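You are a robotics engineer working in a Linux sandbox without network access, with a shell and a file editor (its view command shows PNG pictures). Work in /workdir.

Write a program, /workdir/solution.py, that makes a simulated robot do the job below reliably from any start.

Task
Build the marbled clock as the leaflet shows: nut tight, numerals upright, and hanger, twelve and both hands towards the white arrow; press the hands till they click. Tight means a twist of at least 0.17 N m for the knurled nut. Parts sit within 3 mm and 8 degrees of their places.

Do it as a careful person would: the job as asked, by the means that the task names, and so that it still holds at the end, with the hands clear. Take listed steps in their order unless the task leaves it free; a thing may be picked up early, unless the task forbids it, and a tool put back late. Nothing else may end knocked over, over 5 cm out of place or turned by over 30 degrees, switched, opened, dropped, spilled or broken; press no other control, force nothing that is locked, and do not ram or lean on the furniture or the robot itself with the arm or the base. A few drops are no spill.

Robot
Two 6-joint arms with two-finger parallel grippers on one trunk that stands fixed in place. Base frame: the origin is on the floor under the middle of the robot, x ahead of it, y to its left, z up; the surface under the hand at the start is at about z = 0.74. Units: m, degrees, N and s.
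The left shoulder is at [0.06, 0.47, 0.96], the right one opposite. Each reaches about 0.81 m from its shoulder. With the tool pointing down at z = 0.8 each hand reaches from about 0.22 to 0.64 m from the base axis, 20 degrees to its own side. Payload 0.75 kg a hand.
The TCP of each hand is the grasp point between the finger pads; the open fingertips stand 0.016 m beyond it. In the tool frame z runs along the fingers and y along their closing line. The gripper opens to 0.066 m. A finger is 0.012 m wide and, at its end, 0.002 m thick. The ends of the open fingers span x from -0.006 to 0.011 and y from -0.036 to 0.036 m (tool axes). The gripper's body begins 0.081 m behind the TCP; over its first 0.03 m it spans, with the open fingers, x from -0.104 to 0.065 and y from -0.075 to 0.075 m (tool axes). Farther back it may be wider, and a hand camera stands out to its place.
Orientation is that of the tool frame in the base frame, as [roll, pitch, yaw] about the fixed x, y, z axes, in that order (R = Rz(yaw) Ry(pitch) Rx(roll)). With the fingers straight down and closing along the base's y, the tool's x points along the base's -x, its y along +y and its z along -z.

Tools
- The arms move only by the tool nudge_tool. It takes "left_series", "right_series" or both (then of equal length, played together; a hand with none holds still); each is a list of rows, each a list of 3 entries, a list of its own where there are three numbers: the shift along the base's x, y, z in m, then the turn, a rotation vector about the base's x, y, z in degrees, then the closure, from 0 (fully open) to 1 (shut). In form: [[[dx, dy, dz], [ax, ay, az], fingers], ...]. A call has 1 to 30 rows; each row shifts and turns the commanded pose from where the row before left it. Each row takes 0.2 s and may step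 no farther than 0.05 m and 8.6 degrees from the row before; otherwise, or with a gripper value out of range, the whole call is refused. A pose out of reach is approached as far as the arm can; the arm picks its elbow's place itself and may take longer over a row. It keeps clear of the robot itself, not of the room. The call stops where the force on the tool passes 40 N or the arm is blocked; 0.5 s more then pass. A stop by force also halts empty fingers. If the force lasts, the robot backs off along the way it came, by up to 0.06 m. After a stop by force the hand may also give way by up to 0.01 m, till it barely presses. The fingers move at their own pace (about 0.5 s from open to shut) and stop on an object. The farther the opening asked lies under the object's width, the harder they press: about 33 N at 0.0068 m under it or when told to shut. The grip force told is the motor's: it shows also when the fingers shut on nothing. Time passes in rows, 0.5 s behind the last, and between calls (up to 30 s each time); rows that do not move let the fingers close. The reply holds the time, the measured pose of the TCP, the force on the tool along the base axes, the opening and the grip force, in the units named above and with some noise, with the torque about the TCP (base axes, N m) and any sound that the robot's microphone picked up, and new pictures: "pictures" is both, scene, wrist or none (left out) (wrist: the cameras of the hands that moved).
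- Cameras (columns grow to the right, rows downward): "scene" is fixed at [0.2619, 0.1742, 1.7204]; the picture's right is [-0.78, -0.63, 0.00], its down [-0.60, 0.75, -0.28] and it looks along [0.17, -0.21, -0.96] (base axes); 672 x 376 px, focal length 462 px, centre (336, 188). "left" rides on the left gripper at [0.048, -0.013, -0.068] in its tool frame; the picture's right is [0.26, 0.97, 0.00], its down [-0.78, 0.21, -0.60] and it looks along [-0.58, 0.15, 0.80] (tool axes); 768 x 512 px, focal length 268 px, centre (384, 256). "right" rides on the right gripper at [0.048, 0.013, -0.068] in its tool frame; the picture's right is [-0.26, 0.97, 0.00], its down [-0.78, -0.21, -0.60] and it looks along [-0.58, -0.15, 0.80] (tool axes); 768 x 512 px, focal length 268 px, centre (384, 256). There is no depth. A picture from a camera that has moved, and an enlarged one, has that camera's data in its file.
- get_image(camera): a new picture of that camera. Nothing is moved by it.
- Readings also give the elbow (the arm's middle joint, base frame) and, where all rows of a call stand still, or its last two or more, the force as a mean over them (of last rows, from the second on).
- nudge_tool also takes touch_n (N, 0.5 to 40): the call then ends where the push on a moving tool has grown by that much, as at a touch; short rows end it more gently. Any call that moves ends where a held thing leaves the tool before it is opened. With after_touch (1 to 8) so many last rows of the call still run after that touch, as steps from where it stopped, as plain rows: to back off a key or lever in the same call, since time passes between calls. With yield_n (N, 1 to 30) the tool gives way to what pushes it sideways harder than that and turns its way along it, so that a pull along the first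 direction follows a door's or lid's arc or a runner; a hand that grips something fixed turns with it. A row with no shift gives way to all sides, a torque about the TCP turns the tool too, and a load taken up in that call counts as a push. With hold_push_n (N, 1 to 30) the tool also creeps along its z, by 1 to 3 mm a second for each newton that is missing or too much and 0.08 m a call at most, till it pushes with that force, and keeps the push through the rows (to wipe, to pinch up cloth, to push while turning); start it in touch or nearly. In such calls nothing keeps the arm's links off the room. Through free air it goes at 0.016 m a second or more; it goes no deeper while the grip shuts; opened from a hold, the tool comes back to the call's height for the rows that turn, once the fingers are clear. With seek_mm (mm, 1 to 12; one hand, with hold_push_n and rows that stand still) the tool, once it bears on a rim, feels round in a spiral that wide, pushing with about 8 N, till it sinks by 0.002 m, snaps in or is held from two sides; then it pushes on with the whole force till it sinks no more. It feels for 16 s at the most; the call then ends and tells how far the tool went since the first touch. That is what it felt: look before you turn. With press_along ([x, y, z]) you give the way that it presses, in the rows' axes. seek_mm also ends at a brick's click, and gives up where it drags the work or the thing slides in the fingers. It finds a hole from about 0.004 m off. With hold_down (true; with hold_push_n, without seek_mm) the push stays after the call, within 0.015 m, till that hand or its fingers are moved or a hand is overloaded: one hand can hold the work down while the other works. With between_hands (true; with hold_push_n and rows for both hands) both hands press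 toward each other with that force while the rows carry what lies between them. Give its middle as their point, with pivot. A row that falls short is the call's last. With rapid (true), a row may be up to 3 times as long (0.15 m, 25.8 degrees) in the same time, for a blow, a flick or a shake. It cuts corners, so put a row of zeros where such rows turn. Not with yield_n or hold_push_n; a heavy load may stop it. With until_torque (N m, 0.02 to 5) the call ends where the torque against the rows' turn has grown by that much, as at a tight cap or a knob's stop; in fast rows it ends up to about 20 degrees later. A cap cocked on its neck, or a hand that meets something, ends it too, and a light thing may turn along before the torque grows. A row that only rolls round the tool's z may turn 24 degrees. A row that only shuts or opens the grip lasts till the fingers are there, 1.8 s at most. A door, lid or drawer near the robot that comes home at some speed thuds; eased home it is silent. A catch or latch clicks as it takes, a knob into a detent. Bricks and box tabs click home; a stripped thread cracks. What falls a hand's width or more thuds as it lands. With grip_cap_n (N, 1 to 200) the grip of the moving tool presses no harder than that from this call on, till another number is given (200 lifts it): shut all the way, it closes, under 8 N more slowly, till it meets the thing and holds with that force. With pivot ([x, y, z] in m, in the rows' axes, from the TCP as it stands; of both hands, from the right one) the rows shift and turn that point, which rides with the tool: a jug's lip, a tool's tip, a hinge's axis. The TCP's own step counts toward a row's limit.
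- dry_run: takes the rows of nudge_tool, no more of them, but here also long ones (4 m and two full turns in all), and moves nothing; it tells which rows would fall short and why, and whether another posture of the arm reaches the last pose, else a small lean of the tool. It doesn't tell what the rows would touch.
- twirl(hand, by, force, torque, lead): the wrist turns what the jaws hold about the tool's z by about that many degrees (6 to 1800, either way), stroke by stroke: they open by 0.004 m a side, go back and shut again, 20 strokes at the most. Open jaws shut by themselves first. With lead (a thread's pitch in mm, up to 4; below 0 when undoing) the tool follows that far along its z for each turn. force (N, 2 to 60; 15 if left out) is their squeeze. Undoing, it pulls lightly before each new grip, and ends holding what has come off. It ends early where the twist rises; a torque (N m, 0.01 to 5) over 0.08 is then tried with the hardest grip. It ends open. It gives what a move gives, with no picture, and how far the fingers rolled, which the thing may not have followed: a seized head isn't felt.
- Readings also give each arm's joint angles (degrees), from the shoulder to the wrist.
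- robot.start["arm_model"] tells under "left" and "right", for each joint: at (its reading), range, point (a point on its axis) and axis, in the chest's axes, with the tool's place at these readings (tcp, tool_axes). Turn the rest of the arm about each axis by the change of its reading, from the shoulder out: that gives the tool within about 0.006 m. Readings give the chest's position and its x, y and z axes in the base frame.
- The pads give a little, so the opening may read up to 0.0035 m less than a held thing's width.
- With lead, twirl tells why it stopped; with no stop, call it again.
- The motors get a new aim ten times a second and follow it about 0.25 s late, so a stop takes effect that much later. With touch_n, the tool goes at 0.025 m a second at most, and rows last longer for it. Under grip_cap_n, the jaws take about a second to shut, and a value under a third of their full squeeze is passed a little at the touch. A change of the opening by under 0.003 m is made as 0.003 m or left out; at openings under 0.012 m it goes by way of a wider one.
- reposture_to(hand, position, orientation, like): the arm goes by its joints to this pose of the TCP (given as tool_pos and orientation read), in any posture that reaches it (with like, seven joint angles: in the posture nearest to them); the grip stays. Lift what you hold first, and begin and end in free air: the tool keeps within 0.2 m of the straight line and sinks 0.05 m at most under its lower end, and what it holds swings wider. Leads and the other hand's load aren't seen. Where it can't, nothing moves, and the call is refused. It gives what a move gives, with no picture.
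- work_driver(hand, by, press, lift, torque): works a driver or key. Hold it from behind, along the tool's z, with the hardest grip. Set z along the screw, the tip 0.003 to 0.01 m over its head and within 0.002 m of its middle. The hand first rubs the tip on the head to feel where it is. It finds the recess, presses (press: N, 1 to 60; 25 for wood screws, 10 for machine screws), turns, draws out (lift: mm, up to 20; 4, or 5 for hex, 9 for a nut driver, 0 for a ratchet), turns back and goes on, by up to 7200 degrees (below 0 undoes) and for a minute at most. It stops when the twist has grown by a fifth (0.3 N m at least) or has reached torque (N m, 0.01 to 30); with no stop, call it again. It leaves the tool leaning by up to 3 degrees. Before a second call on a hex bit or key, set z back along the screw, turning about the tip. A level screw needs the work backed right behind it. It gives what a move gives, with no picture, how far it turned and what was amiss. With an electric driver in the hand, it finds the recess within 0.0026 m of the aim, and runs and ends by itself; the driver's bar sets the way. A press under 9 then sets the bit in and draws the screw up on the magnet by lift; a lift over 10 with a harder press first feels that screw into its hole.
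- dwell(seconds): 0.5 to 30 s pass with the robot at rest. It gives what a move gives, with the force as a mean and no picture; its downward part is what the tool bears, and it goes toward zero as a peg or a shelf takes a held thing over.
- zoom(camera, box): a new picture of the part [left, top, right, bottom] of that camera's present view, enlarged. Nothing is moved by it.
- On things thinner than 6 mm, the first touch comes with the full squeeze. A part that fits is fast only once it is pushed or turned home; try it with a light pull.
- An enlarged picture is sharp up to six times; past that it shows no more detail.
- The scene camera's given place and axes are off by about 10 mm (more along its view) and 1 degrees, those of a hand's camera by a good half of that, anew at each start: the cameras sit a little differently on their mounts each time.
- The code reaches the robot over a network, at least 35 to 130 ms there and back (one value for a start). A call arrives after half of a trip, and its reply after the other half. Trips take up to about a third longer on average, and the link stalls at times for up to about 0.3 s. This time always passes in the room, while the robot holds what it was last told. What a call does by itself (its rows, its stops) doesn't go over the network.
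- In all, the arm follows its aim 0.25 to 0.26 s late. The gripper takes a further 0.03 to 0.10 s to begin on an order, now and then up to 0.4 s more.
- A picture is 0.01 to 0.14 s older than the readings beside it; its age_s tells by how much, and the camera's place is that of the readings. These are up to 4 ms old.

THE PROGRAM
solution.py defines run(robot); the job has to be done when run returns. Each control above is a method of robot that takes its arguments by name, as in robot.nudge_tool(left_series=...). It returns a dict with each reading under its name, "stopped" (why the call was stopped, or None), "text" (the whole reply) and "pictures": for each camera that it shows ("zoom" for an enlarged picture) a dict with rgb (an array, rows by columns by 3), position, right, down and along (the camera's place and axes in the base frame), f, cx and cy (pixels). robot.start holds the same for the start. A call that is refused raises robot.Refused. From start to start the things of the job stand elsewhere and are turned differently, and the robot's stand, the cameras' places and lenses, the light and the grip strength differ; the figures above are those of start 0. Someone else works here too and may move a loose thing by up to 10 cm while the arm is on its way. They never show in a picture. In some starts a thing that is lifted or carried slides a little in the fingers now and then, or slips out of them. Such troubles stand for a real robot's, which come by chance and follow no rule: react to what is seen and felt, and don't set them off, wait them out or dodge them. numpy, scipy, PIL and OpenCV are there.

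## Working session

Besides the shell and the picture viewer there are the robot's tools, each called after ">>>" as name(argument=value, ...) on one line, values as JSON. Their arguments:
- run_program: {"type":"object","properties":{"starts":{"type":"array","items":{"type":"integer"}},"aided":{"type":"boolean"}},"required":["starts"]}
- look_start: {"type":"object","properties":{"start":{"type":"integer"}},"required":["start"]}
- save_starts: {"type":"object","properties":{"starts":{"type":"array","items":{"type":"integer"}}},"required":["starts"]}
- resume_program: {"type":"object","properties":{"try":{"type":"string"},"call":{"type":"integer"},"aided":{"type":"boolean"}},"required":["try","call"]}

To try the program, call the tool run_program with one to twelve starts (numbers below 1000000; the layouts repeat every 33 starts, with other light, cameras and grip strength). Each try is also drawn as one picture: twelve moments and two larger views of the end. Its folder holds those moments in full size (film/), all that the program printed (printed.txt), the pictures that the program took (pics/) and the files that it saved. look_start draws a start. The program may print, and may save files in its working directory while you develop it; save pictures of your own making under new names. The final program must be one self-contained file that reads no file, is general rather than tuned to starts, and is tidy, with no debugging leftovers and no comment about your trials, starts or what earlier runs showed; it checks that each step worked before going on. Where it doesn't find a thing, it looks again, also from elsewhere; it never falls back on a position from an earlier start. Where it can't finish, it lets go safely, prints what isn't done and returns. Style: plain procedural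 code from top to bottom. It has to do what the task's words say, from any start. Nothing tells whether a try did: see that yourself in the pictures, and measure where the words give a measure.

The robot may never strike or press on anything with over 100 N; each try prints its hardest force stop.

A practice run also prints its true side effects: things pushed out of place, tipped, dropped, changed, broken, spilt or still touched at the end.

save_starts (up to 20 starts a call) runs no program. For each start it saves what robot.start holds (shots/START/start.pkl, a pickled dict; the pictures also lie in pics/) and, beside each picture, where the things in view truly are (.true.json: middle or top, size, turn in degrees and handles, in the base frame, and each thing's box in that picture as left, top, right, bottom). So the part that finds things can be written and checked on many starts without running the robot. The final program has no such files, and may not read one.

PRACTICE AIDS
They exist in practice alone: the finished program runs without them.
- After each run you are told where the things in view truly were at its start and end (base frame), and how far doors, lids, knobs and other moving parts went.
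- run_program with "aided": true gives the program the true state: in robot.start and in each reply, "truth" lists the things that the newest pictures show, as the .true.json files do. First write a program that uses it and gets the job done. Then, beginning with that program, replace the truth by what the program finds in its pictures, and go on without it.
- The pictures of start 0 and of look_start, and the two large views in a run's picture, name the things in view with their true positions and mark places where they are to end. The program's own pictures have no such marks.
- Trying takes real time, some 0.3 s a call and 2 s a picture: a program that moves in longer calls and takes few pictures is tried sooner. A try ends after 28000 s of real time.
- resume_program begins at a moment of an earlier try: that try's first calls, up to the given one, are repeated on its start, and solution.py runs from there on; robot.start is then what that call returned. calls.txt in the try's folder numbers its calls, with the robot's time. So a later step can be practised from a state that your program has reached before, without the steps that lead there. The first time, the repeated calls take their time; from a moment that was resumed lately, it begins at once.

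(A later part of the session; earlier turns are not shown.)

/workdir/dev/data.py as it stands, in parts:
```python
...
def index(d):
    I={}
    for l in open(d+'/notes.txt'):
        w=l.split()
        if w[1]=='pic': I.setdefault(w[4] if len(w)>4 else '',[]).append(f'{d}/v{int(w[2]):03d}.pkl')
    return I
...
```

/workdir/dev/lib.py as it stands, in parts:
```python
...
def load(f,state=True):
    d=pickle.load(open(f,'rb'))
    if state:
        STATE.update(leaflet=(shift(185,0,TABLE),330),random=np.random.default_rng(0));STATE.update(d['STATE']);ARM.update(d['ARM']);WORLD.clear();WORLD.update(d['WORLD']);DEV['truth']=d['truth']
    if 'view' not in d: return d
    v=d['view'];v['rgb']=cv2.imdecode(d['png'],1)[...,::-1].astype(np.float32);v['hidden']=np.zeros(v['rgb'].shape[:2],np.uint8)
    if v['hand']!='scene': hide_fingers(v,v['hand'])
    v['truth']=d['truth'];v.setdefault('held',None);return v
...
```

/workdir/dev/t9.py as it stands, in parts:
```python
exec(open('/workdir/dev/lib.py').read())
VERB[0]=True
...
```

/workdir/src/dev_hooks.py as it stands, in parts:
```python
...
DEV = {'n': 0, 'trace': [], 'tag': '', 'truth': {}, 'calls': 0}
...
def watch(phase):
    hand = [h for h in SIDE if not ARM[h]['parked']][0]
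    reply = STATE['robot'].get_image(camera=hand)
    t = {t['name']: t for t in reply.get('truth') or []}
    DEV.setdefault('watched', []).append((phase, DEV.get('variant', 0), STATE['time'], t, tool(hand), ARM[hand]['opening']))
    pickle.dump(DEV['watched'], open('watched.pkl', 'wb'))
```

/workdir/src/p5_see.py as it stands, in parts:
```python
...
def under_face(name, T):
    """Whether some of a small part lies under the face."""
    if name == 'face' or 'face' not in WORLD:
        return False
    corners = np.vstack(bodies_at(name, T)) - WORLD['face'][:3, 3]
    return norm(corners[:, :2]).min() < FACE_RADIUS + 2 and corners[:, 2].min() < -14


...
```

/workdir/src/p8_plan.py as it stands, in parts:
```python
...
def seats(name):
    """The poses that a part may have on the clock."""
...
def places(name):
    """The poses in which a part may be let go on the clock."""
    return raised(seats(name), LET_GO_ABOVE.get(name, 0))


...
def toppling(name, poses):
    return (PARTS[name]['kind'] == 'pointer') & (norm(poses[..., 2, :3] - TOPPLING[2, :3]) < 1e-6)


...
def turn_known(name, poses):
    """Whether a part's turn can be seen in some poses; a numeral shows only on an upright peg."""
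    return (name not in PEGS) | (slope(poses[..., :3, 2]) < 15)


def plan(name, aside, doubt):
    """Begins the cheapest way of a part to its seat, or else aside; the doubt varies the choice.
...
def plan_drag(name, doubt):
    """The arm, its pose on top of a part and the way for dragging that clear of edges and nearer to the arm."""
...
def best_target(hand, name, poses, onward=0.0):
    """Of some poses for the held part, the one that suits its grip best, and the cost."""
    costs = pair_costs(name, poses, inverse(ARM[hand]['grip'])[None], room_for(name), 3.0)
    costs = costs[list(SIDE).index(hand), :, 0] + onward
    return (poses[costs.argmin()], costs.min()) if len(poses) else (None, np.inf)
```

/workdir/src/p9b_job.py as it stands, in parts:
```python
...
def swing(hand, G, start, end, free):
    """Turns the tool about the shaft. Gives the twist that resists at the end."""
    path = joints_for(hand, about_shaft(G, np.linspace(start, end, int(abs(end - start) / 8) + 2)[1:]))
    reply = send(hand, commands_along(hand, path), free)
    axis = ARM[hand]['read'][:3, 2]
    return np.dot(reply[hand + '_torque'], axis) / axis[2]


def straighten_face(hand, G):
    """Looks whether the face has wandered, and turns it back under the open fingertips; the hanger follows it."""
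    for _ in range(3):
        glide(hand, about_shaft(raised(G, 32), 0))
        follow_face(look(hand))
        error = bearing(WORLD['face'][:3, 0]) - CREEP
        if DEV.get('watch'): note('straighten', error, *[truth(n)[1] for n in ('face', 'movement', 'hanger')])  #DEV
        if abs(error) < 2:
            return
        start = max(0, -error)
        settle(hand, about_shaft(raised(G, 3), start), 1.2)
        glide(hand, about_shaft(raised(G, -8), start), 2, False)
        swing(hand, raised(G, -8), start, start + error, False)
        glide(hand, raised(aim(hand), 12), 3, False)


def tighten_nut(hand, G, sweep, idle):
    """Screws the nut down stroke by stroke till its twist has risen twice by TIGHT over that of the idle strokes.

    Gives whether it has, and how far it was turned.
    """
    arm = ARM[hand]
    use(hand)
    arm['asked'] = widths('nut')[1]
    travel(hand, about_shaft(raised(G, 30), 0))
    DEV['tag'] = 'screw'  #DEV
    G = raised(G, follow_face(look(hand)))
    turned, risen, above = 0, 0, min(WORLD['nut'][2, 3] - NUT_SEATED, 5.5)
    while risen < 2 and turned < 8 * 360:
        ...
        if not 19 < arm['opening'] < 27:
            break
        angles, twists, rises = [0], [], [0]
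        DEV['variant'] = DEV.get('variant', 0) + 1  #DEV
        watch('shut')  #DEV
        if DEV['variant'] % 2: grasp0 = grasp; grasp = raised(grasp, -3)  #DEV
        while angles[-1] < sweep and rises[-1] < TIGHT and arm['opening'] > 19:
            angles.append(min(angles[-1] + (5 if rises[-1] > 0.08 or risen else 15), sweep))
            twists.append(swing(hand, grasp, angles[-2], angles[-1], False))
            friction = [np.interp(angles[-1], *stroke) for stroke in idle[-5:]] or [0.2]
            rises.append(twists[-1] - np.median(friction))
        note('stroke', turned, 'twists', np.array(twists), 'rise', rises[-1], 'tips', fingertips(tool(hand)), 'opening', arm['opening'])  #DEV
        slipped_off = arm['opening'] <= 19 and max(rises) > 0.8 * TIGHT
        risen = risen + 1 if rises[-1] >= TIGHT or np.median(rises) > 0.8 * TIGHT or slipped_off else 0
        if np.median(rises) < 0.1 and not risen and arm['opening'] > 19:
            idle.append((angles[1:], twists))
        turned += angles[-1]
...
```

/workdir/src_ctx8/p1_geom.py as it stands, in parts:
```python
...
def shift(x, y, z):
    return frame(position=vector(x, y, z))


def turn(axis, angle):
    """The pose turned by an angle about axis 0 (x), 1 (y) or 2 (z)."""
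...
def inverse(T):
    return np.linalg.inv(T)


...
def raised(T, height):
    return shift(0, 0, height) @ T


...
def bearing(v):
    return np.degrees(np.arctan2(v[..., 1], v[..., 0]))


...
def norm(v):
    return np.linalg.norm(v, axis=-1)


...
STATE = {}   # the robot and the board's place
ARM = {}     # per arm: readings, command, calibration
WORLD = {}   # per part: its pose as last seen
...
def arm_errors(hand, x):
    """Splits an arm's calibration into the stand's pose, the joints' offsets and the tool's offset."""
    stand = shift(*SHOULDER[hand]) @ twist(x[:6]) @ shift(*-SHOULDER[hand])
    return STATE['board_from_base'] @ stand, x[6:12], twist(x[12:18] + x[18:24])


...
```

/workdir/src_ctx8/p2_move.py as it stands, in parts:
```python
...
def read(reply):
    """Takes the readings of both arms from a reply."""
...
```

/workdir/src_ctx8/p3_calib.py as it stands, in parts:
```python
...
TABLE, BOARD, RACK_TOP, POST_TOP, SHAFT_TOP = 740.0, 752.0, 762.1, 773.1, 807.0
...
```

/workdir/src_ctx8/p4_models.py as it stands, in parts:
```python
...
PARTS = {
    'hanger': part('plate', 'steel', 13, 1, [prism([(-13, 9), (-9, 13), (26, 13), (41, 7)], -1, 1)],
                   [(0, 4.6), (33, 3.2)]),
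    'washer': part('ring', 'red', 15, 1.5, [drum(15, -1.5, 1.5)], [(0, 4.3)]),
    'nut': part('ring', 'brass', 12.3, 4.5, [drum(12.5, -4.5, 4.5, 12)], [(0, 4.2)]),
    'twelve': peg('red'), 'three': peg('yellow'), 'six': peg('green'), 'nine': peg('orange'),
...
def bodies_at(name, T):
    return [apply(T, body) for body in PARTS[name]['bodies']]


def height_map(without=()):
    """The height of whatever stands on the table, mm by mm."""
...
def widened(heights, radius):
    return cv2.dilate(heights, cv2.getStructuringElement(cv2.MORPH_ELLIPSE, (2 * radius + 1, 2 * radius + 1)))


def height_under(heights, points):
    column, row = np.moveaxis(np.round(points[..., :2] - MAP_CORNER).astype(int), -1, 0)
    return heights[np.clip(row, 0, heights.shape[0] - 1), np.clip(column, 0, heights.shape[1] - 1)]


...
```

```bash
cd /workdir && python3 - <<'EOF'
import re
p='/workdir/src/p9b_job.py'
s=open(p).read()
s=''.join(l for l in s.splitlines(True) if not ('#DEV' in l and ("watch(" in l or "variant" in l or "DEV.get('watch')" in l)))
s=s.replace("twists.append(swing(hand, grasp, angles[-2], angles[-1], False))","twists.append(swing(hand, raised(grasp, -3), angles[-2], angles[-1], False))")
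s=s.replace('''    Gives whether it has, and how far it was turned.
''','''    A light push keeps the movement in its cradle. Gives whether the nut is tight, and how far it was turned.
''')
open(p,'w').write(s)
EOF
sed -n '/^def tighten_nut/,/^# ---/p' src/p9b_job.py; cat > dev/t_loops.py <<'EOF'
exec(open('/workdir/dev/lib.py').read())
import collections
seed=int(sys.argv[1]);rng=np.random.default_rng(seed);N=int(sys.argv[2])
runs=sorted(glob.glob('/workdir/runs/04[345]_*/cp_found.pkl'))
R=[]
def note(*a): R.append(a)
def rest_on(n,T):
    h=height_map(WORLD);pts=np.vstack(bodies_at(n,T))
    return raised(T,-(pts[:,2]-height_under(h,pts)).min())
def random_pose(n):
    k=PARTS[n]['kind']
    att={'peg':[np.eye(4),turn(0,180),turn(1,90),turn(1,42)],'ring':[np.eye(4),turn(1,90)],'pointer':[np.eye(4),turn(0,180),turn(0,90),turn(0,-90),turn(1,8)@turn(0,90)],'plate':[np.eye(4),turn(0,180)]}[k]
    i=rng.integers(len(att));A=att[i]@(turn(2,rng.uniform(0,360)) if k=='peg' else np.eye(4))
    h=widened(height_map([n]),6)
    while True:
        x,y=rng.uniform(-180,215),rng.uniform(-290,290)
        T=shift(x,y,0)@turn(2,rng.uniform(0,360))@A
        g=height_under(h,np.vstack(bodies_at(n,T)))
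        if np.ptp(g)==0 and g.max()<=BOARD and norm(np.vstack(bodies_at(n,T))[:,:2]).min()>60: return rest_on(n,T),i
def go(n):
    out=''
    for k in range(8):
        true_roll=rng.uniform(0,360) if not turn_known(n,WORLD[n]) else 0
        h,G,true,S,on=plan(n,False,k/3)
        if h is None or under_face(n,WORLD[n]):
            h,G,way=plan_drag(n,k/3)
            if h is None: out+='x'; 
            else: out+='D';WORLD[n]=rest_on(n,shift(*way)@WORLD[n])
            if out.endswith('xxx'): return out,False
            continue
        ARM[h]['grip']=inverse(G)@turn(2,true_roll*true);seat,a=best_target(h,n,places(n));st,b=best_target(h,n,S,on)
        if true and a<b: return out+'P',True
        if b==np.inf:
            ARM[h]['grip']=inverse(G);st,b=best_target(h,n,S,on);out+='!'
            if b==np.inf: out+='b';continue
        out+='>' if true else '~'
        if toppling(n,st): st=shift(*st[:2,3],752+PARTS[n]['half'])@turn(2,bearing(st[:3,0]));out+='T'
        WORLD[n]=st
    return out,False
names=['hanger','washer','face','nut','twelve','three','six','nine','hour','minute']
for trial in range(N):
    f=runs[rng.integers(len(runs))];load(f)
    if len(WORLD)<10: continue
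    n=rng.choice(['hanger','washer','nut','nut','twelve','three','six','nine','hour','hour','minute','minute'])
    for m in names[:names.index(n)]: WORLD[m]=seats(m)[0]
    STATE['face_on']=names.index(n)>2
    if names.index(n)>3: WORLD['nut']=shift(0,0,786.5)
    WORLD[n],i=random_pose(n);p=WORLD[n][:3,3].copy()
    out,ok=go(n)
    print('OK  ' if ok else 'FAIL',n,i,p.round(),'board',inverse(STATE['board_from_base'])[:2,3].round(),out,flush=True)
EOF
(timeout 560 python3 dev/t_loops.py 1 80 > /tmp/l1.txt 2>&1 &) ; timeout 560 python3 dev/t_loops.py 2 80 > /tmp/l2.txt 2>&1; cat /tmp/l1.txt /tmp/l2.txt | awk '{print $1}' | sort | uniq -c; cat /tmp/l[12].txt | grep -v " P$\| >P$"
```

```text
def tighten_nut(hand, G, sweep, idle):
    """Screws the nut down stroke by stroke till its twist has risen twice by TIGHT over that of the idle strokes.

    A light push keeps the movement in its cradle. Gives whether the nut is tight, and how far it was turned.
    """
    arm = ARM[hand]
    use(hand)
    arm['asked'] = widths('nut')[1]
    travel(hand, about_shaft(raised(G, 30), 0))
    DEV['tag'] = 'screw'  #DEV
    G = raised(G, follow_face(look(hand)))
    turned, risen, above = 0, 0, min(WORLD['nut'][2, 3] - NUT_SEATED, 5.5)
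    while risen < 2 and turned < 8 * 360:
        if not risen and (above - turned / 360 < 1.5 or turned % 600 < sweep):
            straighten_face(hand, G)
        grasp = raised(G, max(0.7, above - turned / 400))
        settle(hand, about_shaft(grasp, 0))
        set_opening(hand, 0, False, grip_cap_n=200)
        if not 19 < arm['opening'] < 27:
            break
        angles, twists, rises = [0], [], [0]
        while angles[-1] < sweep and rises[-1] < TIGHT and arm['opening'] > 19:
            angles.append(min(angles[-1] + (5 if rises[-1] > 0.08 or risen else 15), sweep))
            twists.append(swing(hand, raised(grasp, -3), angles[-2], angles[-1], False))
            friction = [np.interp(angles[-1], *stroke) for stroke in idle[-5:]] or [0.2]
            rises.append(twists[-1] - np.median(friction))
        note('stroke', turned, 'twists', np.array(twists), 'rise', rises[-1], 'tips', fingertips(tool(hand)), 'opening', arm['opening'])  #DEV
        slipped_off = arm['opening'] <= 19 and max(rises) > 0.8 * TIGHT
        risen = risen + 1 if rises[-1] >= TIGHT or np.median(rises) > 0.8 * TIGHT or slipped_off else 0
        if np.median(rises) < 0.1 and not risen and arm['opening'] > 19:
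            idle.append((angles[1:], twists))
        turned += angles[-1]
        relax(hand)
        set_opening(hand, widths('nut')[1], False)
        swing(hand, raised(grasp, 2), angles[-1], 0, True)
    set_opening(hand, widths('nut')[1], False)
    glide(hand, raised(aim(hand), 30))
    board_may_have_slid(2.0)
    return risen == 2, turned


# ---------------------------------------------------------------- the job
     10 FAIL
    150 OK
OK   washer 1 [ 182. -267.  755.] board [410. 160.] ~P
OK   three 1 [152.   6. 756.] board [450.  50.] >>P
OK   hanger 0 [104. 195. 753.] board [400.  -0.] D~P
OK   three 1 [  53. -276.  756.] board [400.  10.] >>P
FAIL hanger 1 [-151. -140.  753.] board [450.  50.] >~>>>~>>
OK   hour 1 [-150.   -7.  756.] board [510. -10.] ~TP
OK   minute 2 [-63. 201. 760.] board [460.  70.] ~TP
OK   minute 3 [-106.  -62.  760.] board [380.  90.] ~TP
OK   nut 1 [ 59. 210. 764.] board [510. -10.] ~P
OK   nine 1 [ -81. -246.  756.] board [460.  70.] >>P
FAIL hanger 1 [  62. -270.  753.] board [410. 160.] >>>>>~>>
OK   hour 2 [-117.  262.  760.] board [370.  10.] ~P
OK   hour 3 [ -38. -236.  760.] board [370.  10.] ~TP
OK   hanger 0 [113.  87. 753.] board [460. -60.] ~P
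OK   minute 3 [-115. -276.  760.] board [390. 120.] ~P
OK   hour 2 [ 138. -135.  760.] board [450.  50.] ~TP
OK   hour 1 [-130.  178.  756.] board [380.  90.] ~~TP
OK   three 1 [-70. 239. 756.] board [460. 160.] >>P
OK   three 1 [ 149. -260.  756.] board [460. 160.] >!>P
OK   three 2 [-132.  270.  762.] board [400.  -0.] !>>P
OK   minute 3 [-62. 182. 760.] board [410. 160.] ~P
OK   twelve 1 [-70. 123. 756.] board [440.  40.] >>P
OK   twelve 2 [-16. 121. 762.] board [370.  10.] !>>P
OK   twelve 2 [136.  83. 762.] board [450.  60.] !>>P
OK   six 2 [ 182. -199.  750.] board [450.  40.] ~>P
OK   three 2 [-179. -196.  750.] board [390. 120.] ~>P
OK   minute 1 [102. 269. 758.] board [390. 120.] ~>TP
OK   nine 2 [137. 225. 762.] board [410. -10.] !>>P
OK   twelve 2 [ -14. -136.  762.] board [410. 160.] !>>P
OK   twelve 1 [ 42. 161. 756.] board [470. 200.] >>P
FAIL hanger 1 [-114.  145.  753.] board [450.  50.] >~>>>~>>
OK   twelve 1 [ 103. -104.  756.] board [410. -10.] >>P
OK   hour 4 [ -91. -235.  761.] board [510. 110.] ~T>P
OK   twelve 1 [ 70. 279. 756.] board [460. 160.] >>P
OK   minute 1 [ -91. -196.  758.] board [510. -10.] >TP
FAIL hanger 1 [-140.   14.  753.] board [400.  80.] >>>>>~>>
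OK   twelve 1 [-96. 151. 756.] board [450.  50.] >>P
OK   nine 3 [132. 289. 763.] board [450.  50.] ~P
OK   nine 1 [-136.  -37.  756.] board [460. -60.] >>P
OK   hour 2 [ 70. 185. 760.] board [450.  50.] ~TP
OK   hour 3 [-106. -258.  760.] board [410. 160.] ~TP
OK   nine 1 [ -9.  98. 756.] board [400.  80.] >>P
OK   twelve 1 [ 126. -105.  756.] board [490. -20.] >>P
OK   nine 1 [ -95. -232.  756.] board [460.  70.] >>P
OK   minute 1 [-28. 275. 758.] board [410. -10.] >>TP
OK   minute 1 [ -54. -262.  758.] board [460. 160.] ~TP
OK   minute 1 [-97. -35. 758.] board [460.  50.] ~TP
OK   minute 2 [ 124. -253.  760.] board [410. 160.] ~TP
OK   six 1 [-179.  236.  744.] board [380.  90.] ~>>P
OK   hour 2 [ 73. -81. 760.] board [460. 160.] ~P
FAIL hanger 1 [ -86. -246.  753.] board [410. -10.] >>>>>~>>
FAIL hanger 1 [-84. -18. 753.] board [450.  50.] >>>>>~>>
OK   minute 1 [ -52. -185.  758.] board [440.  40.] ~TP
OK   three 1 [151. -88. 756.] board [410. 160.] >>P
FAIL hour 4 [100. -90. 761.] board [400.  -0.] ~~D~D~D~
FAIL hanger 1 [ 106. -229.  753.] board [400.  10.] D>>>>>>>
OK   minute 1 [-115. -220.  758.] board [450.  50.] >TP
OK   nine 3 [196. 160. 751.] board [460. -10.] ~P
OK   minute 1 [ 128. -260.  758.] board [380.  90.] ~>TP
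FAIL hanger 1 [-129.   63.  753.] board [380.  90.] >~>>>~>>
OK   minute 3 [103. -27. 760.] board [460. -10.] ~TP
OK   hour 4 [-57. 217. 761.] board [490. -20.] ~TP
OK   minute 4 [-115.  230.  761.] board [400.  -0.] ~TP
OK   six 2 [111.  75. 762.] board [400.  80.] !>>P
OK   nut 1 [ -87. -191.  764.] board [460. -10.] ~P
OK   nine 3 [  27. -102.  763.] board [400. 160.] ~>P
OK   nine 3 [ 32. 288. 763.] board [450.  40.] ~P
OK   minute 4 [ 87.  41. 761.] board [390. -20.] D~TP
OK   three 1 [  74. -275.  756.] board [440.  50.] >>P
OK   three 1 [135. 289. 756.] board [380.  90.] >>P
OK   nine 1 [-110.  245.  756.] board [380.  90.] >>P
OK   hour 1 [129.  -8. 756.] board [460.  60.] ~>TP
OK   hour 1 [-124.  259.  756.] board [400.  80.] ~>TP
FAIL hanger 1 [ 87. -34. 753.] board [460.  70.] ~>>>>~>>
OK   minute 3 [-142.  255.  760.] board [510. -10.] ~TP
OK   nine 3 [188.  20. 751.] board [380.  90.] ~P
```

```bash
cd /workdir && cat dev.sh && wc -l src/*.py && cat src/p8_plan.py
```

```text
#!/bin/bash
cd /workdir; ./build.sh "exp/common.py $1"
    67 src/dev_hooks.py
   180 src/p1_geom.py
   220 src/p2_move.py
   436 src/p3_calib.py
   164 src/p4_models.py
   247 src/p5_see.py
    59 src/p6_face.py
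   151 src/p7_find.py
   205 src/p8_plan.py
   349 src/p9a_handle.py
   259 src/p9b_job.py
  2337 total


# ---------------------------------------------------------------- planning how to take and put a part

REGRASP = 6.0   # the cost of setting a part down and taking it anew
NO_WAY = 60.0   # the cost where no way onward is known
TOPPLING = turn(1, 70)
SEAT_HEIGHT = {'hanger': 770.0, 'washer': 772.5, 'face': FACE_TOP, 'nut': 792.0, 'hour': 797.5, 'minute': 808.5}
NUT_SEATED = 786.5
CREEP = 1.5   # how far the last turn of the nut takes the face and the hanger with it
LET_GO_ABOVE = {'hanger': 3.5, 'washer': 5.5}   # the fingertips reach below these thin parts


def widths(name):
    """How wide a part is where the fingers take it, and how far they open for that."""
    return (13.8, 19.2) if name == 'face' else (2 * PARTS[name]['radius'], 2 * PARTS[name]['radius'] + 11)


def grasps(name):
    """The ways of taking a part, as poses of the tool in the part's frame, and their costs."""
    part = PARTS[name]
    if name == 'face':   # by the web between a socket and the rim, with a corner of one fingertip in the socket
        socket, side, lean = (a.ravel() for a in np.meshgrid(np.arange(0, 360, 90), (90, -90), (-35, 25, 35, 45)))
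        web = turn(2, socket) @ shift(73.1, 0, -3.7) @ turn(1, 4) @ turn(2, side)
        return web @ pinch((0.5, 0, 0), 0, lean) @ shift(5 * np.sign(lean), 0, 0), 2.0 * (abs(lean) != 35)
    headings = np.arange(0, 360, 22.5 if part['kind'] == 'pointer' else 10.0)
    heading, lean = (a.ravel() for a in np.meshgrid(headings, np.arange(-175, 180, 10.0)))
    askew, rise = abs(np.sin(np.radians(heading))), 5 * np.sin(np.radians(lean))
    lowest, cost = np.full(len(lean), min(1.2 - part['half'], -2.5)), np.zeros(len(lean))
    if part['kind'] == 'plate':
        cost[askew > 0.1] = np.inf
    if part['kind'] == 'pointer':   # its hub has eight flats; along the blade, the fingers must stay over that
        lowest[askew > 0.55] = 3.7 - part['half']
        cost = np.where((askew > 0.2) & (abs(lean) > 60), np.inf, 5.0 * (askew > 0.55) + 4.0 * (heading % 45 == 0))
    point = vector(rise + 0.5 * part['core'][0] * np.cos(np.radians(heading)), 0,
                   (lowest + abs(rise)) * np.where(abs(lean) < 90, 1, -1))
    possible = np.isfinite(cost)
    return (turn(2, heading) @ pinch(point, 0, lean))[possible], cost[possible]


def crooked_grasps(name):
    """Level pinches round a part as it happens to lie, good only for fetching it to where there is room."""
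    part, P = PARTS[name], WORLD[name]
    heading, lean, up = (a.ravel() for a in np.meshgrid(np.arange(0, 360, 5.0), np.arange(-55, 56, 5.0), np.arange(0, 8, 1.5)))
    x, y, z = apply(P, part['core'] / 2)
    rise, lowest = 5 * np.sin(np.radians(lean)), z - 3.3 + up
    G = inverse(P) @ shift(x, y, 0) @ turn(2, heading) @ pinch(vector(rise, 0, lowest + abs(rise)), 0, lean)
    along, across = abs(G[:, 0, 1]), np.sin(2 * np.radians(slope(G[:, :3, 1]))) ** 2
    flat = part['kind'] in ('plate', 'pointer')
    possible = (lowest < bodies_at(name, P)[0][:, 2].max() - min(3.5, 2 * part['half'])) & (flat * along < 0.55)
    return G[possible], (8 * across + 8 * flat * along ** 2 + up / 1.5)[possible]


def seats(name):
    """The poses that a part may have on the clock."""
    face = WORLD['face'] if STATE['face_on'] else shift(0, 0, FACE_TOP)
    if name in PEGS:
        return (face @ shift(*apply(turn(2, PEGS[name]), [SOCKET_RADIUS, 0, 4.5])))[None]
    seat = shift(*face[:2, 3], SEAT_HEIGHT[name]) @ turn(2, bearing(face[:3, 0]) / 2 + CREEP * (name in ('hanger', 'face')))
    if PARTS[name]['kind'] == 'ring':
        return (seat @ turn(2, np.arange(0, 360, 10.0))[:, None] @ turn(0, [0, 180])).reshape(-1, 4, 4)
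    return seat[None]


def places(name):
    """The poses in which a part may be let go on the clock."""
    return raised(seats(name), LET_GO_ABOVE.get(name, 0))


def room_for(name, margins=(3, 7, 14)):
    """The heights of all but one part, widened by the margins for the fingers' ends, their roots and the gripper."""
    heights = height_map([name])
    return [widened(heights, radius) for radius in margins]


def pair_costs(name, poses, G, room, give=0.0, shut=False):
    """For both arms, every pose of a part and every grasp: how awkward that is; infinite if it can't be done."""
    up = poses[:, 2, :3]
    askew = abs(up @ G[:, :3, 1].T) * np.where(toppling(name, poses), 0.4, 1)[:, None]
    i, j = np.nonzero((up @ G[:, :3, 2].T < -0.3) & (askew < 0.17 + give / 20))
    T = poses[i] @ G[j]
    ends, roots = finger_points(*((0, 0) if shut else widths(name)))

    def gap(points, heights):
        X = apply(T, points)
        return (X[..., 2] - height_under(heights, X)).min(-1) + give

    least = -2.2 if PARTS[name]['half'] < 2 else 0.2   # thin parts are taken with the fingertips on the ground
    body = gap(GRIPPER, room[2])
    clear = (gap(ends, room[0]) > least) & (gap(roots, room[1]) > 3) & (body > 5)
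    i, j, T, body = i[clear], j[clear], T[clear], body[clear]
    lean = 90 - slope(T[:, :3, 0])
    cost = ((lean - 20) / 30) ** 2 + (askew[i, j] / 0.12) ** 2 + 2.0 * (gap(ends, room[1]) < least) + (body < 12)
    costs = np.full((2, len(poses), len(G)), np.inf)
    for k, hand in enumerate(SIDE):
        costs[k, i, j] = cost + effort(hand, T) if len(T) else 0
    return costs


def attitudes_on_the_way(name):
    """How a part may be set down: as it lies now, upright, on its side if it is a peg to be turned over,
    and on the point of its blade, from where it topples upright, if it is a hand to be turned over."""
    kind, tilt = PARTS[name]['kind'], slope(WORLD[name][:3, 2])
    turns = [frame(WORLD[name][:3, :3]) if tilt > 15 else np.eye(4)] + [np.eye(4)] * int(tilt > 15)
    if kind == 'ring':
        turns.append(turn(0, 180))
    if kind == 'peg' and tilt > 100:
        turns += list(turn(1, 90) @ turn(2, np.arange(0, 360, 20.0)))
    if kind == 'pointer' and tilt > 60:
        turns.append(TOPPLING)
    return np.array(turns)


def stages(name, turns, room):
    """Poses for setting a part down on the board in some attitudes, clear of the clock and of all else."""
    spots = vector(np.arange(-120, 121, 30)[:, None], np.arange(-255, 256, 30), BOARD).reshape(-1, 3)
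    spots = spots[(norm(spots[:, :2]) > 125) & (height_under(widened(room[2], 14), spots) <= BOARD)]
    spots = spots[::len(spots) // 12 + 1][:12 * (name != 'face')]
    corners = np.vstack(PARTS[name]['bodies'])
    turns = shift(0, 0, 6 * toppling(name, turns) - apply(turns, corners)[..., 2].min(-1)) @ turns
    poses = shift(*spots.T)[:, None, None] @ turn(2, np.arange(0, 360, 45.0))[:, None] @ turns
    X = apply(poses, np.vstack([corners[::3], PARTS[name]['skin']]))
    free = (height_under(room[2], X) <= BOARD) & (norm(X[..., :2]) > 95) & (abs(X[..., :2]) < [155, 295]).all(-1)
    return poses[free.all(-1)]


def toppling(name, poses):
    return (PARTS[name]['kind'] == 'pointer') & (norm(poses[..., 2, :3] - TOPPLING[2, :3]) < 1e-6)


def first_grasp(name, G, rest, room, doubt, give=0.0):
    """The least cost of taking a part and of the rest of its way, with the arm and the grasp for that."""
    total = pair_costs(name, WORLD[name][None], G, room, give)[:, 0] + rest
    total += doubt * STATE['random'].random(rest.shape)
    total += [[0.7 * ARM[hand]['parked']] for hand in SIDE]
    k, j = np.unravel_index(total.argmin(), total.shape)
    note('plan', name, list(SIDE)[k], 'total', total[k, j], 'lean', 90 - slope((WORLD[name] @ G[j])[:3, 0]), 'G', untwist(G[j])[:3], G[j][:3, 1])  #DEV
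    return total[k, j], list(SIDE)[k], G[j]


def turn_known(name, poses):
    """Whether a part's turn can be seen in some poses; a numeral shows only on an upright peg."""
    return (name not in PEGS) | (slope(poses[..., :3, 2]) < 15)


def plan(name, aside, doubt):
    """Begins the cheapest way of a part to its seat, or else aside; the doubt varies the choice.

    Gives the arm (None if the part can't be taken), the grasp, whether that is a true one, the poses for
    setting the part down on the way, and what the rest of the way costs from each of them.
    """
    G, preference = grasps(name)
    room = room_for(name)
    turns = attitudes_on_the_way(name)
    S = stages(name, turns, room)
    direct = pair_costs(name, places(name), G, room).min(1)
    table = pair_costs(name, S, G, room)
    staged = np.full(direct.shape, np.inf)
    for _ in range(3):
        rest = np.minimum(staged[:, None], np.where(turn_known(name, S)[:, None], direct[:, None], np.inf))
        onward = REGRASP + (table + rest + preference).min((0, 2), initial=NO_WAY)
        onward[toppling(name, S)] = onward.min(initial=NO_WAY) + 4
        staged = (table + onward[:, None]).min(1, initial=np.inf)
    rest = preference + (np.minimum(direct, staged) if turn_known(name, WORLD[name]) and not aside else staged)
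    choices = [(*first_grasp(name, G, rest, room, doubt), True, S, onward)]
    if choices[0][0] > NO_WAY / 2 and name != 'face' and STATE['random'].random() > doubt / 6:
        choices.append((*first_grasp(name, G, rest + 10, room, doubt, give=4), True, S, onward))
        same = (norm(S[:, 2, :3] - turns[0, 2, :3]) < 1e-6) | toppling(name, S)
        S, onward, (G, preference) = S[same], onward[same], crooked_grasps(name)
        rest = (pair_costs(name, S[::3], G, room) + onward[::3, None]).min(1, initial=np.inf)
        choices.append((*first_grasp(name, G, rest + preference, room, doubt), False, S, onward))
    total, hand, *way = min(choices, key=lambda choice: choice[0] + 10 * doubt * STATE['random'].random())
    return hand if np.isfinite(total) else None, *way


def plan_drag(name, doubt):
    """The arm, its pose on top of a part and the way for dragging that clear of edges and nearer to the arm."""
    P, heights = WORLD[name], height_map([name])
    top = np.r_[apply(P, PARTS[name]['core'])[:2], np.vstack(bodies_at(name, P)[:1 + (name in PEGS)])[:, 2].max()]
    corners = np.vstack(bodies_at(name, P))
    ways = np.vstack([ring(length, 0, 16) for length in (20, 45)])
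    ground = height_under(heights, top + ways)
    on_the_way = height_under(heights, corners + ways[:, None, None] * np.linspace(0.4, 1, 4)[:, None, None])
    crowded = sum(height_under(widened(heights, radius), top + ways) > ground + 2 for radius in (12, 18, 24, 30))
    cost = 40 * (on_the_way > corners[:, 2].min() + 3).mean((1, 2)) + crowded + 4 * (ground < min(BOARD, top[2] - 17))
    spots = np.vstack([[0, 0, 0], ring(0.6 * PARTS[name]['radius'], 0, 6)])
    heading, lean, k = (a.ravel() for a in np.meshgrid(np.arange(0, 360, 10.0), (-45, -35, 15, 25, 35), range(7)))
    G = inverse(P) @ pinch(top + spots[k], heading, lean) @ shift(5 * np.sign(lean), 0, 0)
    cost += 3 * doubt * STATE['random'].random(len(ways))
    for margins in ((3, 7, 14), (1, 2, 4)):
        room = room_for(name, margins)
        costs = pair_costs(name, shift(*np.vstack([[0, 0, 0], ways]).T) @ P, G, room, 3.0, shut=True)
        total = costs[:, :1] + costs[:, 1:] + cost[:, None] + 2 * (k > 0)
        if np.isfinite(total.min()):
            break
    k, i, j = np.unravel_index(total.argmin(), total.shape)
    note('plan drag', name, list(SIDE)[k], total.min(), cost[i], ways[i], heading[j], lean[j])  #DEV
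    return list(SIDE)[k] if np.isfinite(total.min()) else None, G[j], ways[i]


def best_target(hand, name, poses, onward=0.0):
    """Of some poses for the held part, the one that suits its grip best, and the cost."""
    costs = pair_costs(name, poses, inverse(ARM[hand]['grip'])[None], room_for(name), 3.0)
    costs = costs[list(SIDE).index(hand), :, 0] + onward
    return (poses[costs.argmin()], costs.min()) if len(poses) else (None, np.inf)
```

```bash
cd /workdir && cat src/p9a_handle.py
```

```text
# ---------------------------------------------------------------- taking and putting

# How far over its seat a part meets the opening that takes it.
ENTRY = {'hanger': 35.0, 'washer': 31.0, 'face': 33.5, 'nut': 20.0, 'hour': 13.5, 'minute': 4.5,
         **dict.fromkeys(PEGS, 7.0)}
FINE = (1.5, 1.0, 0.7, 0.5)
WRIST = np.array([0, 0, 0, 1, 1, 0])


def backed(T, distance):
    """The tool's pose drawn back, half upward and half along the fingers."""
    way = np.array([0, 0, 1]) - T[:3, 2]
    return shift(*way / norm(way) * distance) @ T


def settle(hand, T, tolerance=0.8):
    """Goes to T in free air, and again while the readings show the fingertips off it."""
    for _ in range(4):
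        glide(hand, T, 5)
        if norm(miss(hand, T)) < tolerance:
            break


def relax(hand):
    """Takes back what the command leads the joints by, so that the tool stops pushing."""
    arm = ARM[hand]
    send(hand, [arm['q'] + arm['lag']], False)
    arm['slack'] = np.clip(arm['command'] - arm['lag'] - arm['q'], -SLACK, SLACK)


def holding(hand):
    return ARM[hand]['opening'] > 4.5


def look_again(hand, name):
    """Finds a part from just over the place where it was seen. None if it no longer lies there."""
    view = look(hand)
    if name == 'face':
        return fit_face(view, WORLD[name], [3, 3, 1, 1, 1, 3])
    views, spread = [zoom_on(hand, np.vstack(bodies_at(name, WORLD[name])))], [3, 3, 1, 1.5, 1.5, 4]
    rough, outline_share = fit_part(name, views, WORLD[name], spread, (4, 2.5, 1.5), [colour_mask(views[0], name)])
    T, share = max((fit_part(name, views, WORLD[name], spread, FINE, start=start) for start in (rough, WORLD[name])),
                   key=lambda fit: fit[1])
    note('again', name, untwist(inverse(WORLD[name]) @ T), outline_share, share)  #DEV
    return T if share + 0.5 * outline_share > 0.6 else None


def measure_held(hand):
    """Finds how the part sits between the fingers. Gives whether that could be seen."""
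    arm = ARM[hand]
    name = arm['holds']
    DEV['tag'] = 'held_' + name  #DEV
    if name == 'face':
        T = fit_face(snap(hand), tool(hand) @ arm['grip'], [3, 3, 3, 4, 4, 3])
    else:
        views = [zoom_on(hand, apply(tool(hand) @ arm['grip'], 1.15 * np.vstack(PARTS[name]['bodies'])))]
        guess, closing = tool(hand) @ arm['grip'], tool(hand)[:3, 1]
        across = np.cross(closing, guess[:3, 2]) / norm(np.cross(closing, guess[:3, 2]))
        axes, spread = frame(np.c_[across, closing, np.cross(across, closing)]), [2.5, 0.5, 2.5, 1.5, 8, 10]
        rough, _ = fit_part(name, views, guess, spread, (5, 4, 2.5, 1.5), [colour_mask(views[0], name)], axes)
        T, share = max((fit_part(name, views, guess, spread, FINE, None, axes, start) for start in (rough, guess)),
                       key=lambda fit: fit[1])
        T, match = read_numeral(name, views, T) if name in PEGS else (T, 1.0)
        note('held', name, untwist(inverse(guess) @ T), 'outline', _, 'share', share, 'match', match, 'opening', arm['opening'])  #DEV
        T = T if share > 0.4 and match > 0.8 else None
    if T is not None:
        arm['grip'] = inverse(tool(hand)) @ T
    return T is not None


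def let_go(hand):
    """Opens the fingers, draws them off and gives where the part was."""
    arm = ARM[hand]
    place = (tool(hand) @ arm['grip'])[:3, 3]
    relax(hand)
    set_opening(hand, widths(arm['holds'])[1], False)
    way = raised if arm['holds'] == 'face' else backed
    arm['holds'] = None
    glide(hand, way(tool(hand), 10), 3, False)
    glide(hand, raised(aim(hand), 20))
    return place


def approach(hand, name, G):
    """Brings the open fingers near a grasp and looks at the part again. Gives its pose, None if it has gone."""
    use(hand)
    ARM[hand]['asked'] = widths(name)[1]
    travel(hand, backed(WORLD[name] @ G, 28))
    DEV['tag'] = 'pick_' + name  #DEV
    P = look_again(hand, name)
    del WORLD[name]
    return P


def drag(name, doubt):
    """Slides a part that can't be taken towards open ground, under the shut fingertips. Gives where it went."""
    place = apply(WORLD[name], PARTS[name]['core'])
    hand, G, way = plan_drag(name, doubt)
    P = approach(hand, name, G) if hand else WORLD.pop(name)
    if hand is None or P is None:
        return place
    set_opening(hand, 0, grip_cap_n=200)
    settle(hand, raised(P @ G, 6))
    glide(hand, raised(P @ G, -5), 2, False)
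    note('drag', name, way, 'height', -miss(hand, P @ G)[2], ARM[hand]['force'])  #DEV
    glide(hand, shift(*way) @ aim(hand), 3, False)
    glide(hand, raised(aim(hand), 25), 4)
    board_may_have_slid(2.0)
    return place + 0.7 * way


def take_hold(hand, name, G, true=True):
    """Shuts the fingers on a part. Gives whether they hold it; for a true grasp, by the width that it has there."""
    arm = ARM[hand]
    P = approach(hand, name, G)
    if P is None:
        return False
    T = P @ G
    if name == 'face':
        settle(hand, raised(T, 7))
        trim(hand, raised(T, 7), 0.4)
    else:
        settle(hand, backed(T, 14), 1.2)
        settle(hand, backed(T, 5))
    glide(hand, T, 2, False)
    x, _, z = apply(inverse(tool(hand)), P[:3, 3])
    grip = frame(inverse(G)[:3, :3], [x, inverse(G)[1, 3], z])
    arm.update(holds=name, origin=P, grip=grip, first_grip=grip)
    m = miss(hand, T)  #DEV
    set_opening(hand, 0, False, grip_cap_n=10 if name == 'washer' else 200)
    note('picked', name, 'miss', m, 'opening', arm['opening'], 'q', arm['q'])  #DEV
    if not holding(hand) or true and arm['opening'] < 0.6 * widths(name)[0]:
        let_go(hand)
    return arm['holds'] is not None


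def pick(hand, name, G, true):
    """Takes a part by a grasp and lifts it. Gives whether the fingers hold it."""
    if take_hold(hand, name, G, true):
        glide(hand, raised(aim(hand), 8), 2, False)
        glide(hand, raised(aim(hand), 24), 5)
        if holding(hand):
            return True
        let_go(hand)
    return False


def carry(hand, pose):
    """Brings the held part to a pose in free air. Gives whether it is there and still held."""
    arm = ARM[hand]
    height = TRAVEL_HEIGHT + 30 * (PARTS[arm['holds']]['kind'] == 'pointer')
    for _ in range(3):
        stopped = travel(hand, pose @ inverse(arm['grip']), height)['stopped']
        if not (stopped and 'left the tool' in stopped and holding(hand)):
            break
    return holding(hand) and not stopped


def set_down(hand, pose, measured):
    """Lowers the held part till it touches the board at a pose. Gives whether it has got there."""
    arm = ARM[hand]
    if not carry(hand, raised(pose, 22)):
        return False
    look(hand)
    planned = arm['grip']
    if measured and measure_held(hand) and best_target(hand, arm['holds'], pose[None])[1] == np.inf:
        arm['grip'] = planned
    T = pose @ inverse(arm['grip'])
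    settle(hand, raised(T, 6), 1.5)
    glide(hand, raised(T, -1.5), 2, False)
    return True


def lower(hand, seat):
    """Lowers the held part to its seat. Gives whether it got there.

    The arm pushes it down lightly, while the wrist keeps it over the seat and, where it is held up,
    slides it round in a widening spiral, pulling as hard as the friction needs.
    """
    arm = ARM[hand]
    name, point, T = arm['holds'], arm['grip'][:3, 3], seat @ inverse(arm['grip'])
    error = miss(hand, T)
    wanted = lowest = -error[2]
    stuck, pull = 0, 0.5
    while holding(hand) and stuck < 30:
        height, radius = -error[2], 0.3 + 0.08 * stuck
        if name in STATE['clicked'] or height < min(1 + 0.6 * stuck, ENTRY[name] / 2 + 0.06 * stuck, 3.4):
            return True
        wanted = max(min(wanted, height - 3 - stuck / 10), -3 - stuck / 10)
        q = joints_for(hand, raised(T, wanted))
        q[3:5] += (arm['q'] - joints_for(hand, raised(T, wanted if stuck else height)))[3:5]
        q[5] += 2.5 * np.sin(stuck) * (name in PEGS and stuck > 3)
        path = [q + wrist_bend(hand, error)]
        if stuck:
            push = vector(0, 0, 0.6 * (wanted - height))
            path = [q + wrist_bend(hand, error + radius * way) + WRIST * yield_for(hand, point, push + pull * way)
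                    for way in turn(2, 120 * stuck + np.array([0, 40, 80]))[:, :3, 0]]
        send(hand, commands_along(hand, path), wanted > ENTRY[name] + 2 and not stuck)
        slid, error = norm((miss(hand, T) - error)[:2]), miss(hand, T)
        note('lower', stuck, 'wanted', wanted, 'height', -error[2], 'off', -error[:2], 'pull', pull, 'F', arm['force'])  #DEV
        pull = np.clip(pull + 0.3 * (1.73 * radius - slid) * (stuck > 0), 0, 2.5)
        stuck, lowest = (0, -error[2]) if -error[2] < lowest - 1.3 else (stuck + 1, lowest)
    return False


def point_along(hand, seat):
    """Turns the held part about its hole till it points the way of its seat. Gives whether it does."""
    arm = ARM[hand]
    for attempt in range(4):
        relax(hand)
        if not attempt or PARTS[arm['holds']]['kind'] != 'pointer':   # the flats of a hub don't slip
            measure_held(hand)
        T = tool(hand) @ arm['grip']
        error = wrap(bearing(seat[:3, 0]) - bearing(T[:3, 0]))
        note('point', error, T[:3, 3], slope(T[:3, 2]))  #DEV
        if abs(error) < 1.5:
            break
        glide(hand, shift(*T[:3, 3]) @ turn(2, error) @ shift(*-T[:3, 3]) @ aim(hand), 2, False)
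    return abs(error) < 4


def follow_face(view):
    """Refits the face on the clock. Gives how far above its true height it appears."""
    T = fit_face(view, WORLD['face'], [1.5, 1.5, 1, 0.3, 0.3, 3])
    if T is None:
        return 0.0
    WORLD['face'] = shift(*T[:2, 3], FACE_TOP) @ turn(2, bearing(T[:3, 0]))
    return T[2, 3] - FACE_TOP


def sight_seat(hand, name, near):
    """Looks at the clock and the held part. Gives its place that is most like a pose; None if the grip won't do."""
    DEV['tag'] = 'over_' + name  #DEV
    view = look(hand)
    offset = follow_face(view) if STATE['face_on'] else 0.0
    if not measure_held(hand):
        return None
    seat, cost = best_target(hand, name, places(name), 10 * abs(places(name) - near)[:, :3, :3].max((1, 2)))
    return raised(seat, offset) if np.isfinite(cost) else None


def is_fast(hand):
    """Pulls the held part up a little and puts it back. Gives whether the clock came along."""
    relax(hand)
    start = aim(hand)
    glide(hand, raised(start, 7), 2, False)
    T = fit_face(snap(hand), raised(WORLD['face'], 3), [1.5, 1.5, 4, 2, 2, 3])
    glide(hand, start, 2, False)
    note('fast', None if T is None else untwist(T))  #DEV
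    return T is not None and T[2, 3] > FACE_TOP + 2.5


def press(hand):
    """Presses the held hand down its shaft, harder and harder, till it clicks. Gives whether it is fast.

    The wrist is kept from giving way meanwhile.
    """
    arm = ARM[hand]
    name = arm['holds']
    start, drift = arm['q'], np.zeros(6)
    for force in (6, 9, 12, 15, 19, 23, 28, 34, 40):
        if name in STATE['clicked'] or not holding(hand):
            break
        lead = yield_for(hand, arm['grip'][:3, 3], np.array([0, 0, -force]))
        if send(hand, [start + arm['lag'] + lead + np.clip(3 * lead, -SLACK, SLACK) - drift], False)['stopped']:
            break
        drift[3:] += 0.8 * (arm['q'] - start)[3:]
        note('press', force, untwist(tool(hand) @ arm['grip']), arm['force'], arm['q'] - start, arm['opening'])  #DEV
    if name not in STATE['clicked'] and holding(hand) and is_fast(hand):
        STATE['clicked'].add(name)
    return name in STATE['clicked']


def bring_home(hand, name, seat):
    """Lowers the held part to its seat, points it, and presses it if it is a hand. Gives whether it is home."""
    kind = PARTS[name]['kind']
    home = lower(hand, seat)
    if home and kind not in ('ring', 'peg'):
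        pointed = point_along(hand, seat)
        if kind == 'pointer' and name not in STATE['clicked']: note('FAST BEFORE', is_fast(hand)); lower(hand, seat)  #DEV
        if kind == 'pointer':
            home = name in STATE['clicked'] or pointed and press(hand)
        if kind == 'pointer' and home: note('FAST AFTER', is_fast(hand))  #DEV
    board_may_have_slid(1.0)
    return home


def put_on(hand, name, seat):
    """Carries the held part on to the clock. Gives False if it must be set down and taken anew for that."""
    arm = ARM[hand]
    ahead = (seat @ inverse(arm['grip']))[:2, 0]
    for _ in range(3):
        over = carry(hand, shift(*ahead * -27 * (name in PEGS), ENTRY[name] + 14) @ seat)
        seat = sight_seat(hand, name, seat) if over else None
        if seat is None:
            break
        settle(hand, raised(seat, ENTRY[name] + 9) @ inverse(arm['grip']), 2.0)
        if bring_home(hand, name, seat) or not holding(hand):
            return True
        relax(hand)
        glide(hand, raised(tool(hand), miss(hand, seat @ inverse(arm['grip']))[2] + ENTRY[name] + 10), 3, False)
    return not holding(hand)


def put_back(hand):
    """Sets the held part down where it was taken."""
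    arm = ARM[hand]
    if holding(hand):
        arm['grip'] = arm['first_grip']
        set_down(hand, arm['origin'], False)


def move(name, aside, doubt):
    """Takes a part and puts it on its seat, or down again where it can be taken better. Gives where it was let go."""
    origin = WORLD[name]
    hand, G, true, S, onward = plan(name, aside, doubt)
    if hand is None or under_face(name, origin):
        return drag(name, doubt)
    if not pick(hand, name, G, true):
        return apply(origin, PARTS[name]['core'])
    arm = ARM[hand]
    measured = true and measure_held(hand)
    seat, direct = best_target(hand, name, places(name))
    stage, staged = best_target(hand, name, S, onward)
    note('targets', name, 'direct', direct, 'staged', staged, measured)  #DEV
    grip = arm['grip']
    if aside or not measured or direct >= staged or not put_on(hand, name, seat):
        arm['grip'] = grip
        if staged == np.inf:
            arm['grip'], measured = arm['first_grip'], False
            stage, staged = best_target(hand, name, S, onward)
        if staged == np.inf or not set_down(hand, stage, measured):
            put_back(hand)
    return let_go(hand)


def reseat(name, doubt):
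    """Brings home a part that is on the shaft already, without taking it off. Gives where it is."""
    pose = WORLD[name]
    cost, hand, G = first_grasp(name, *grasps(name), room_for(name), doubt)
    note('reseat', name, hand, untwist(pose))  #DEV
    if np.isfinite(cost) and take_hold(hand, name, G):
        seat = sight_seat(hand, name, pose)
        if seat is not None:
            bring_home(hand, name, seat)
        let_go(hand)
    return pose[:3, 3]
```

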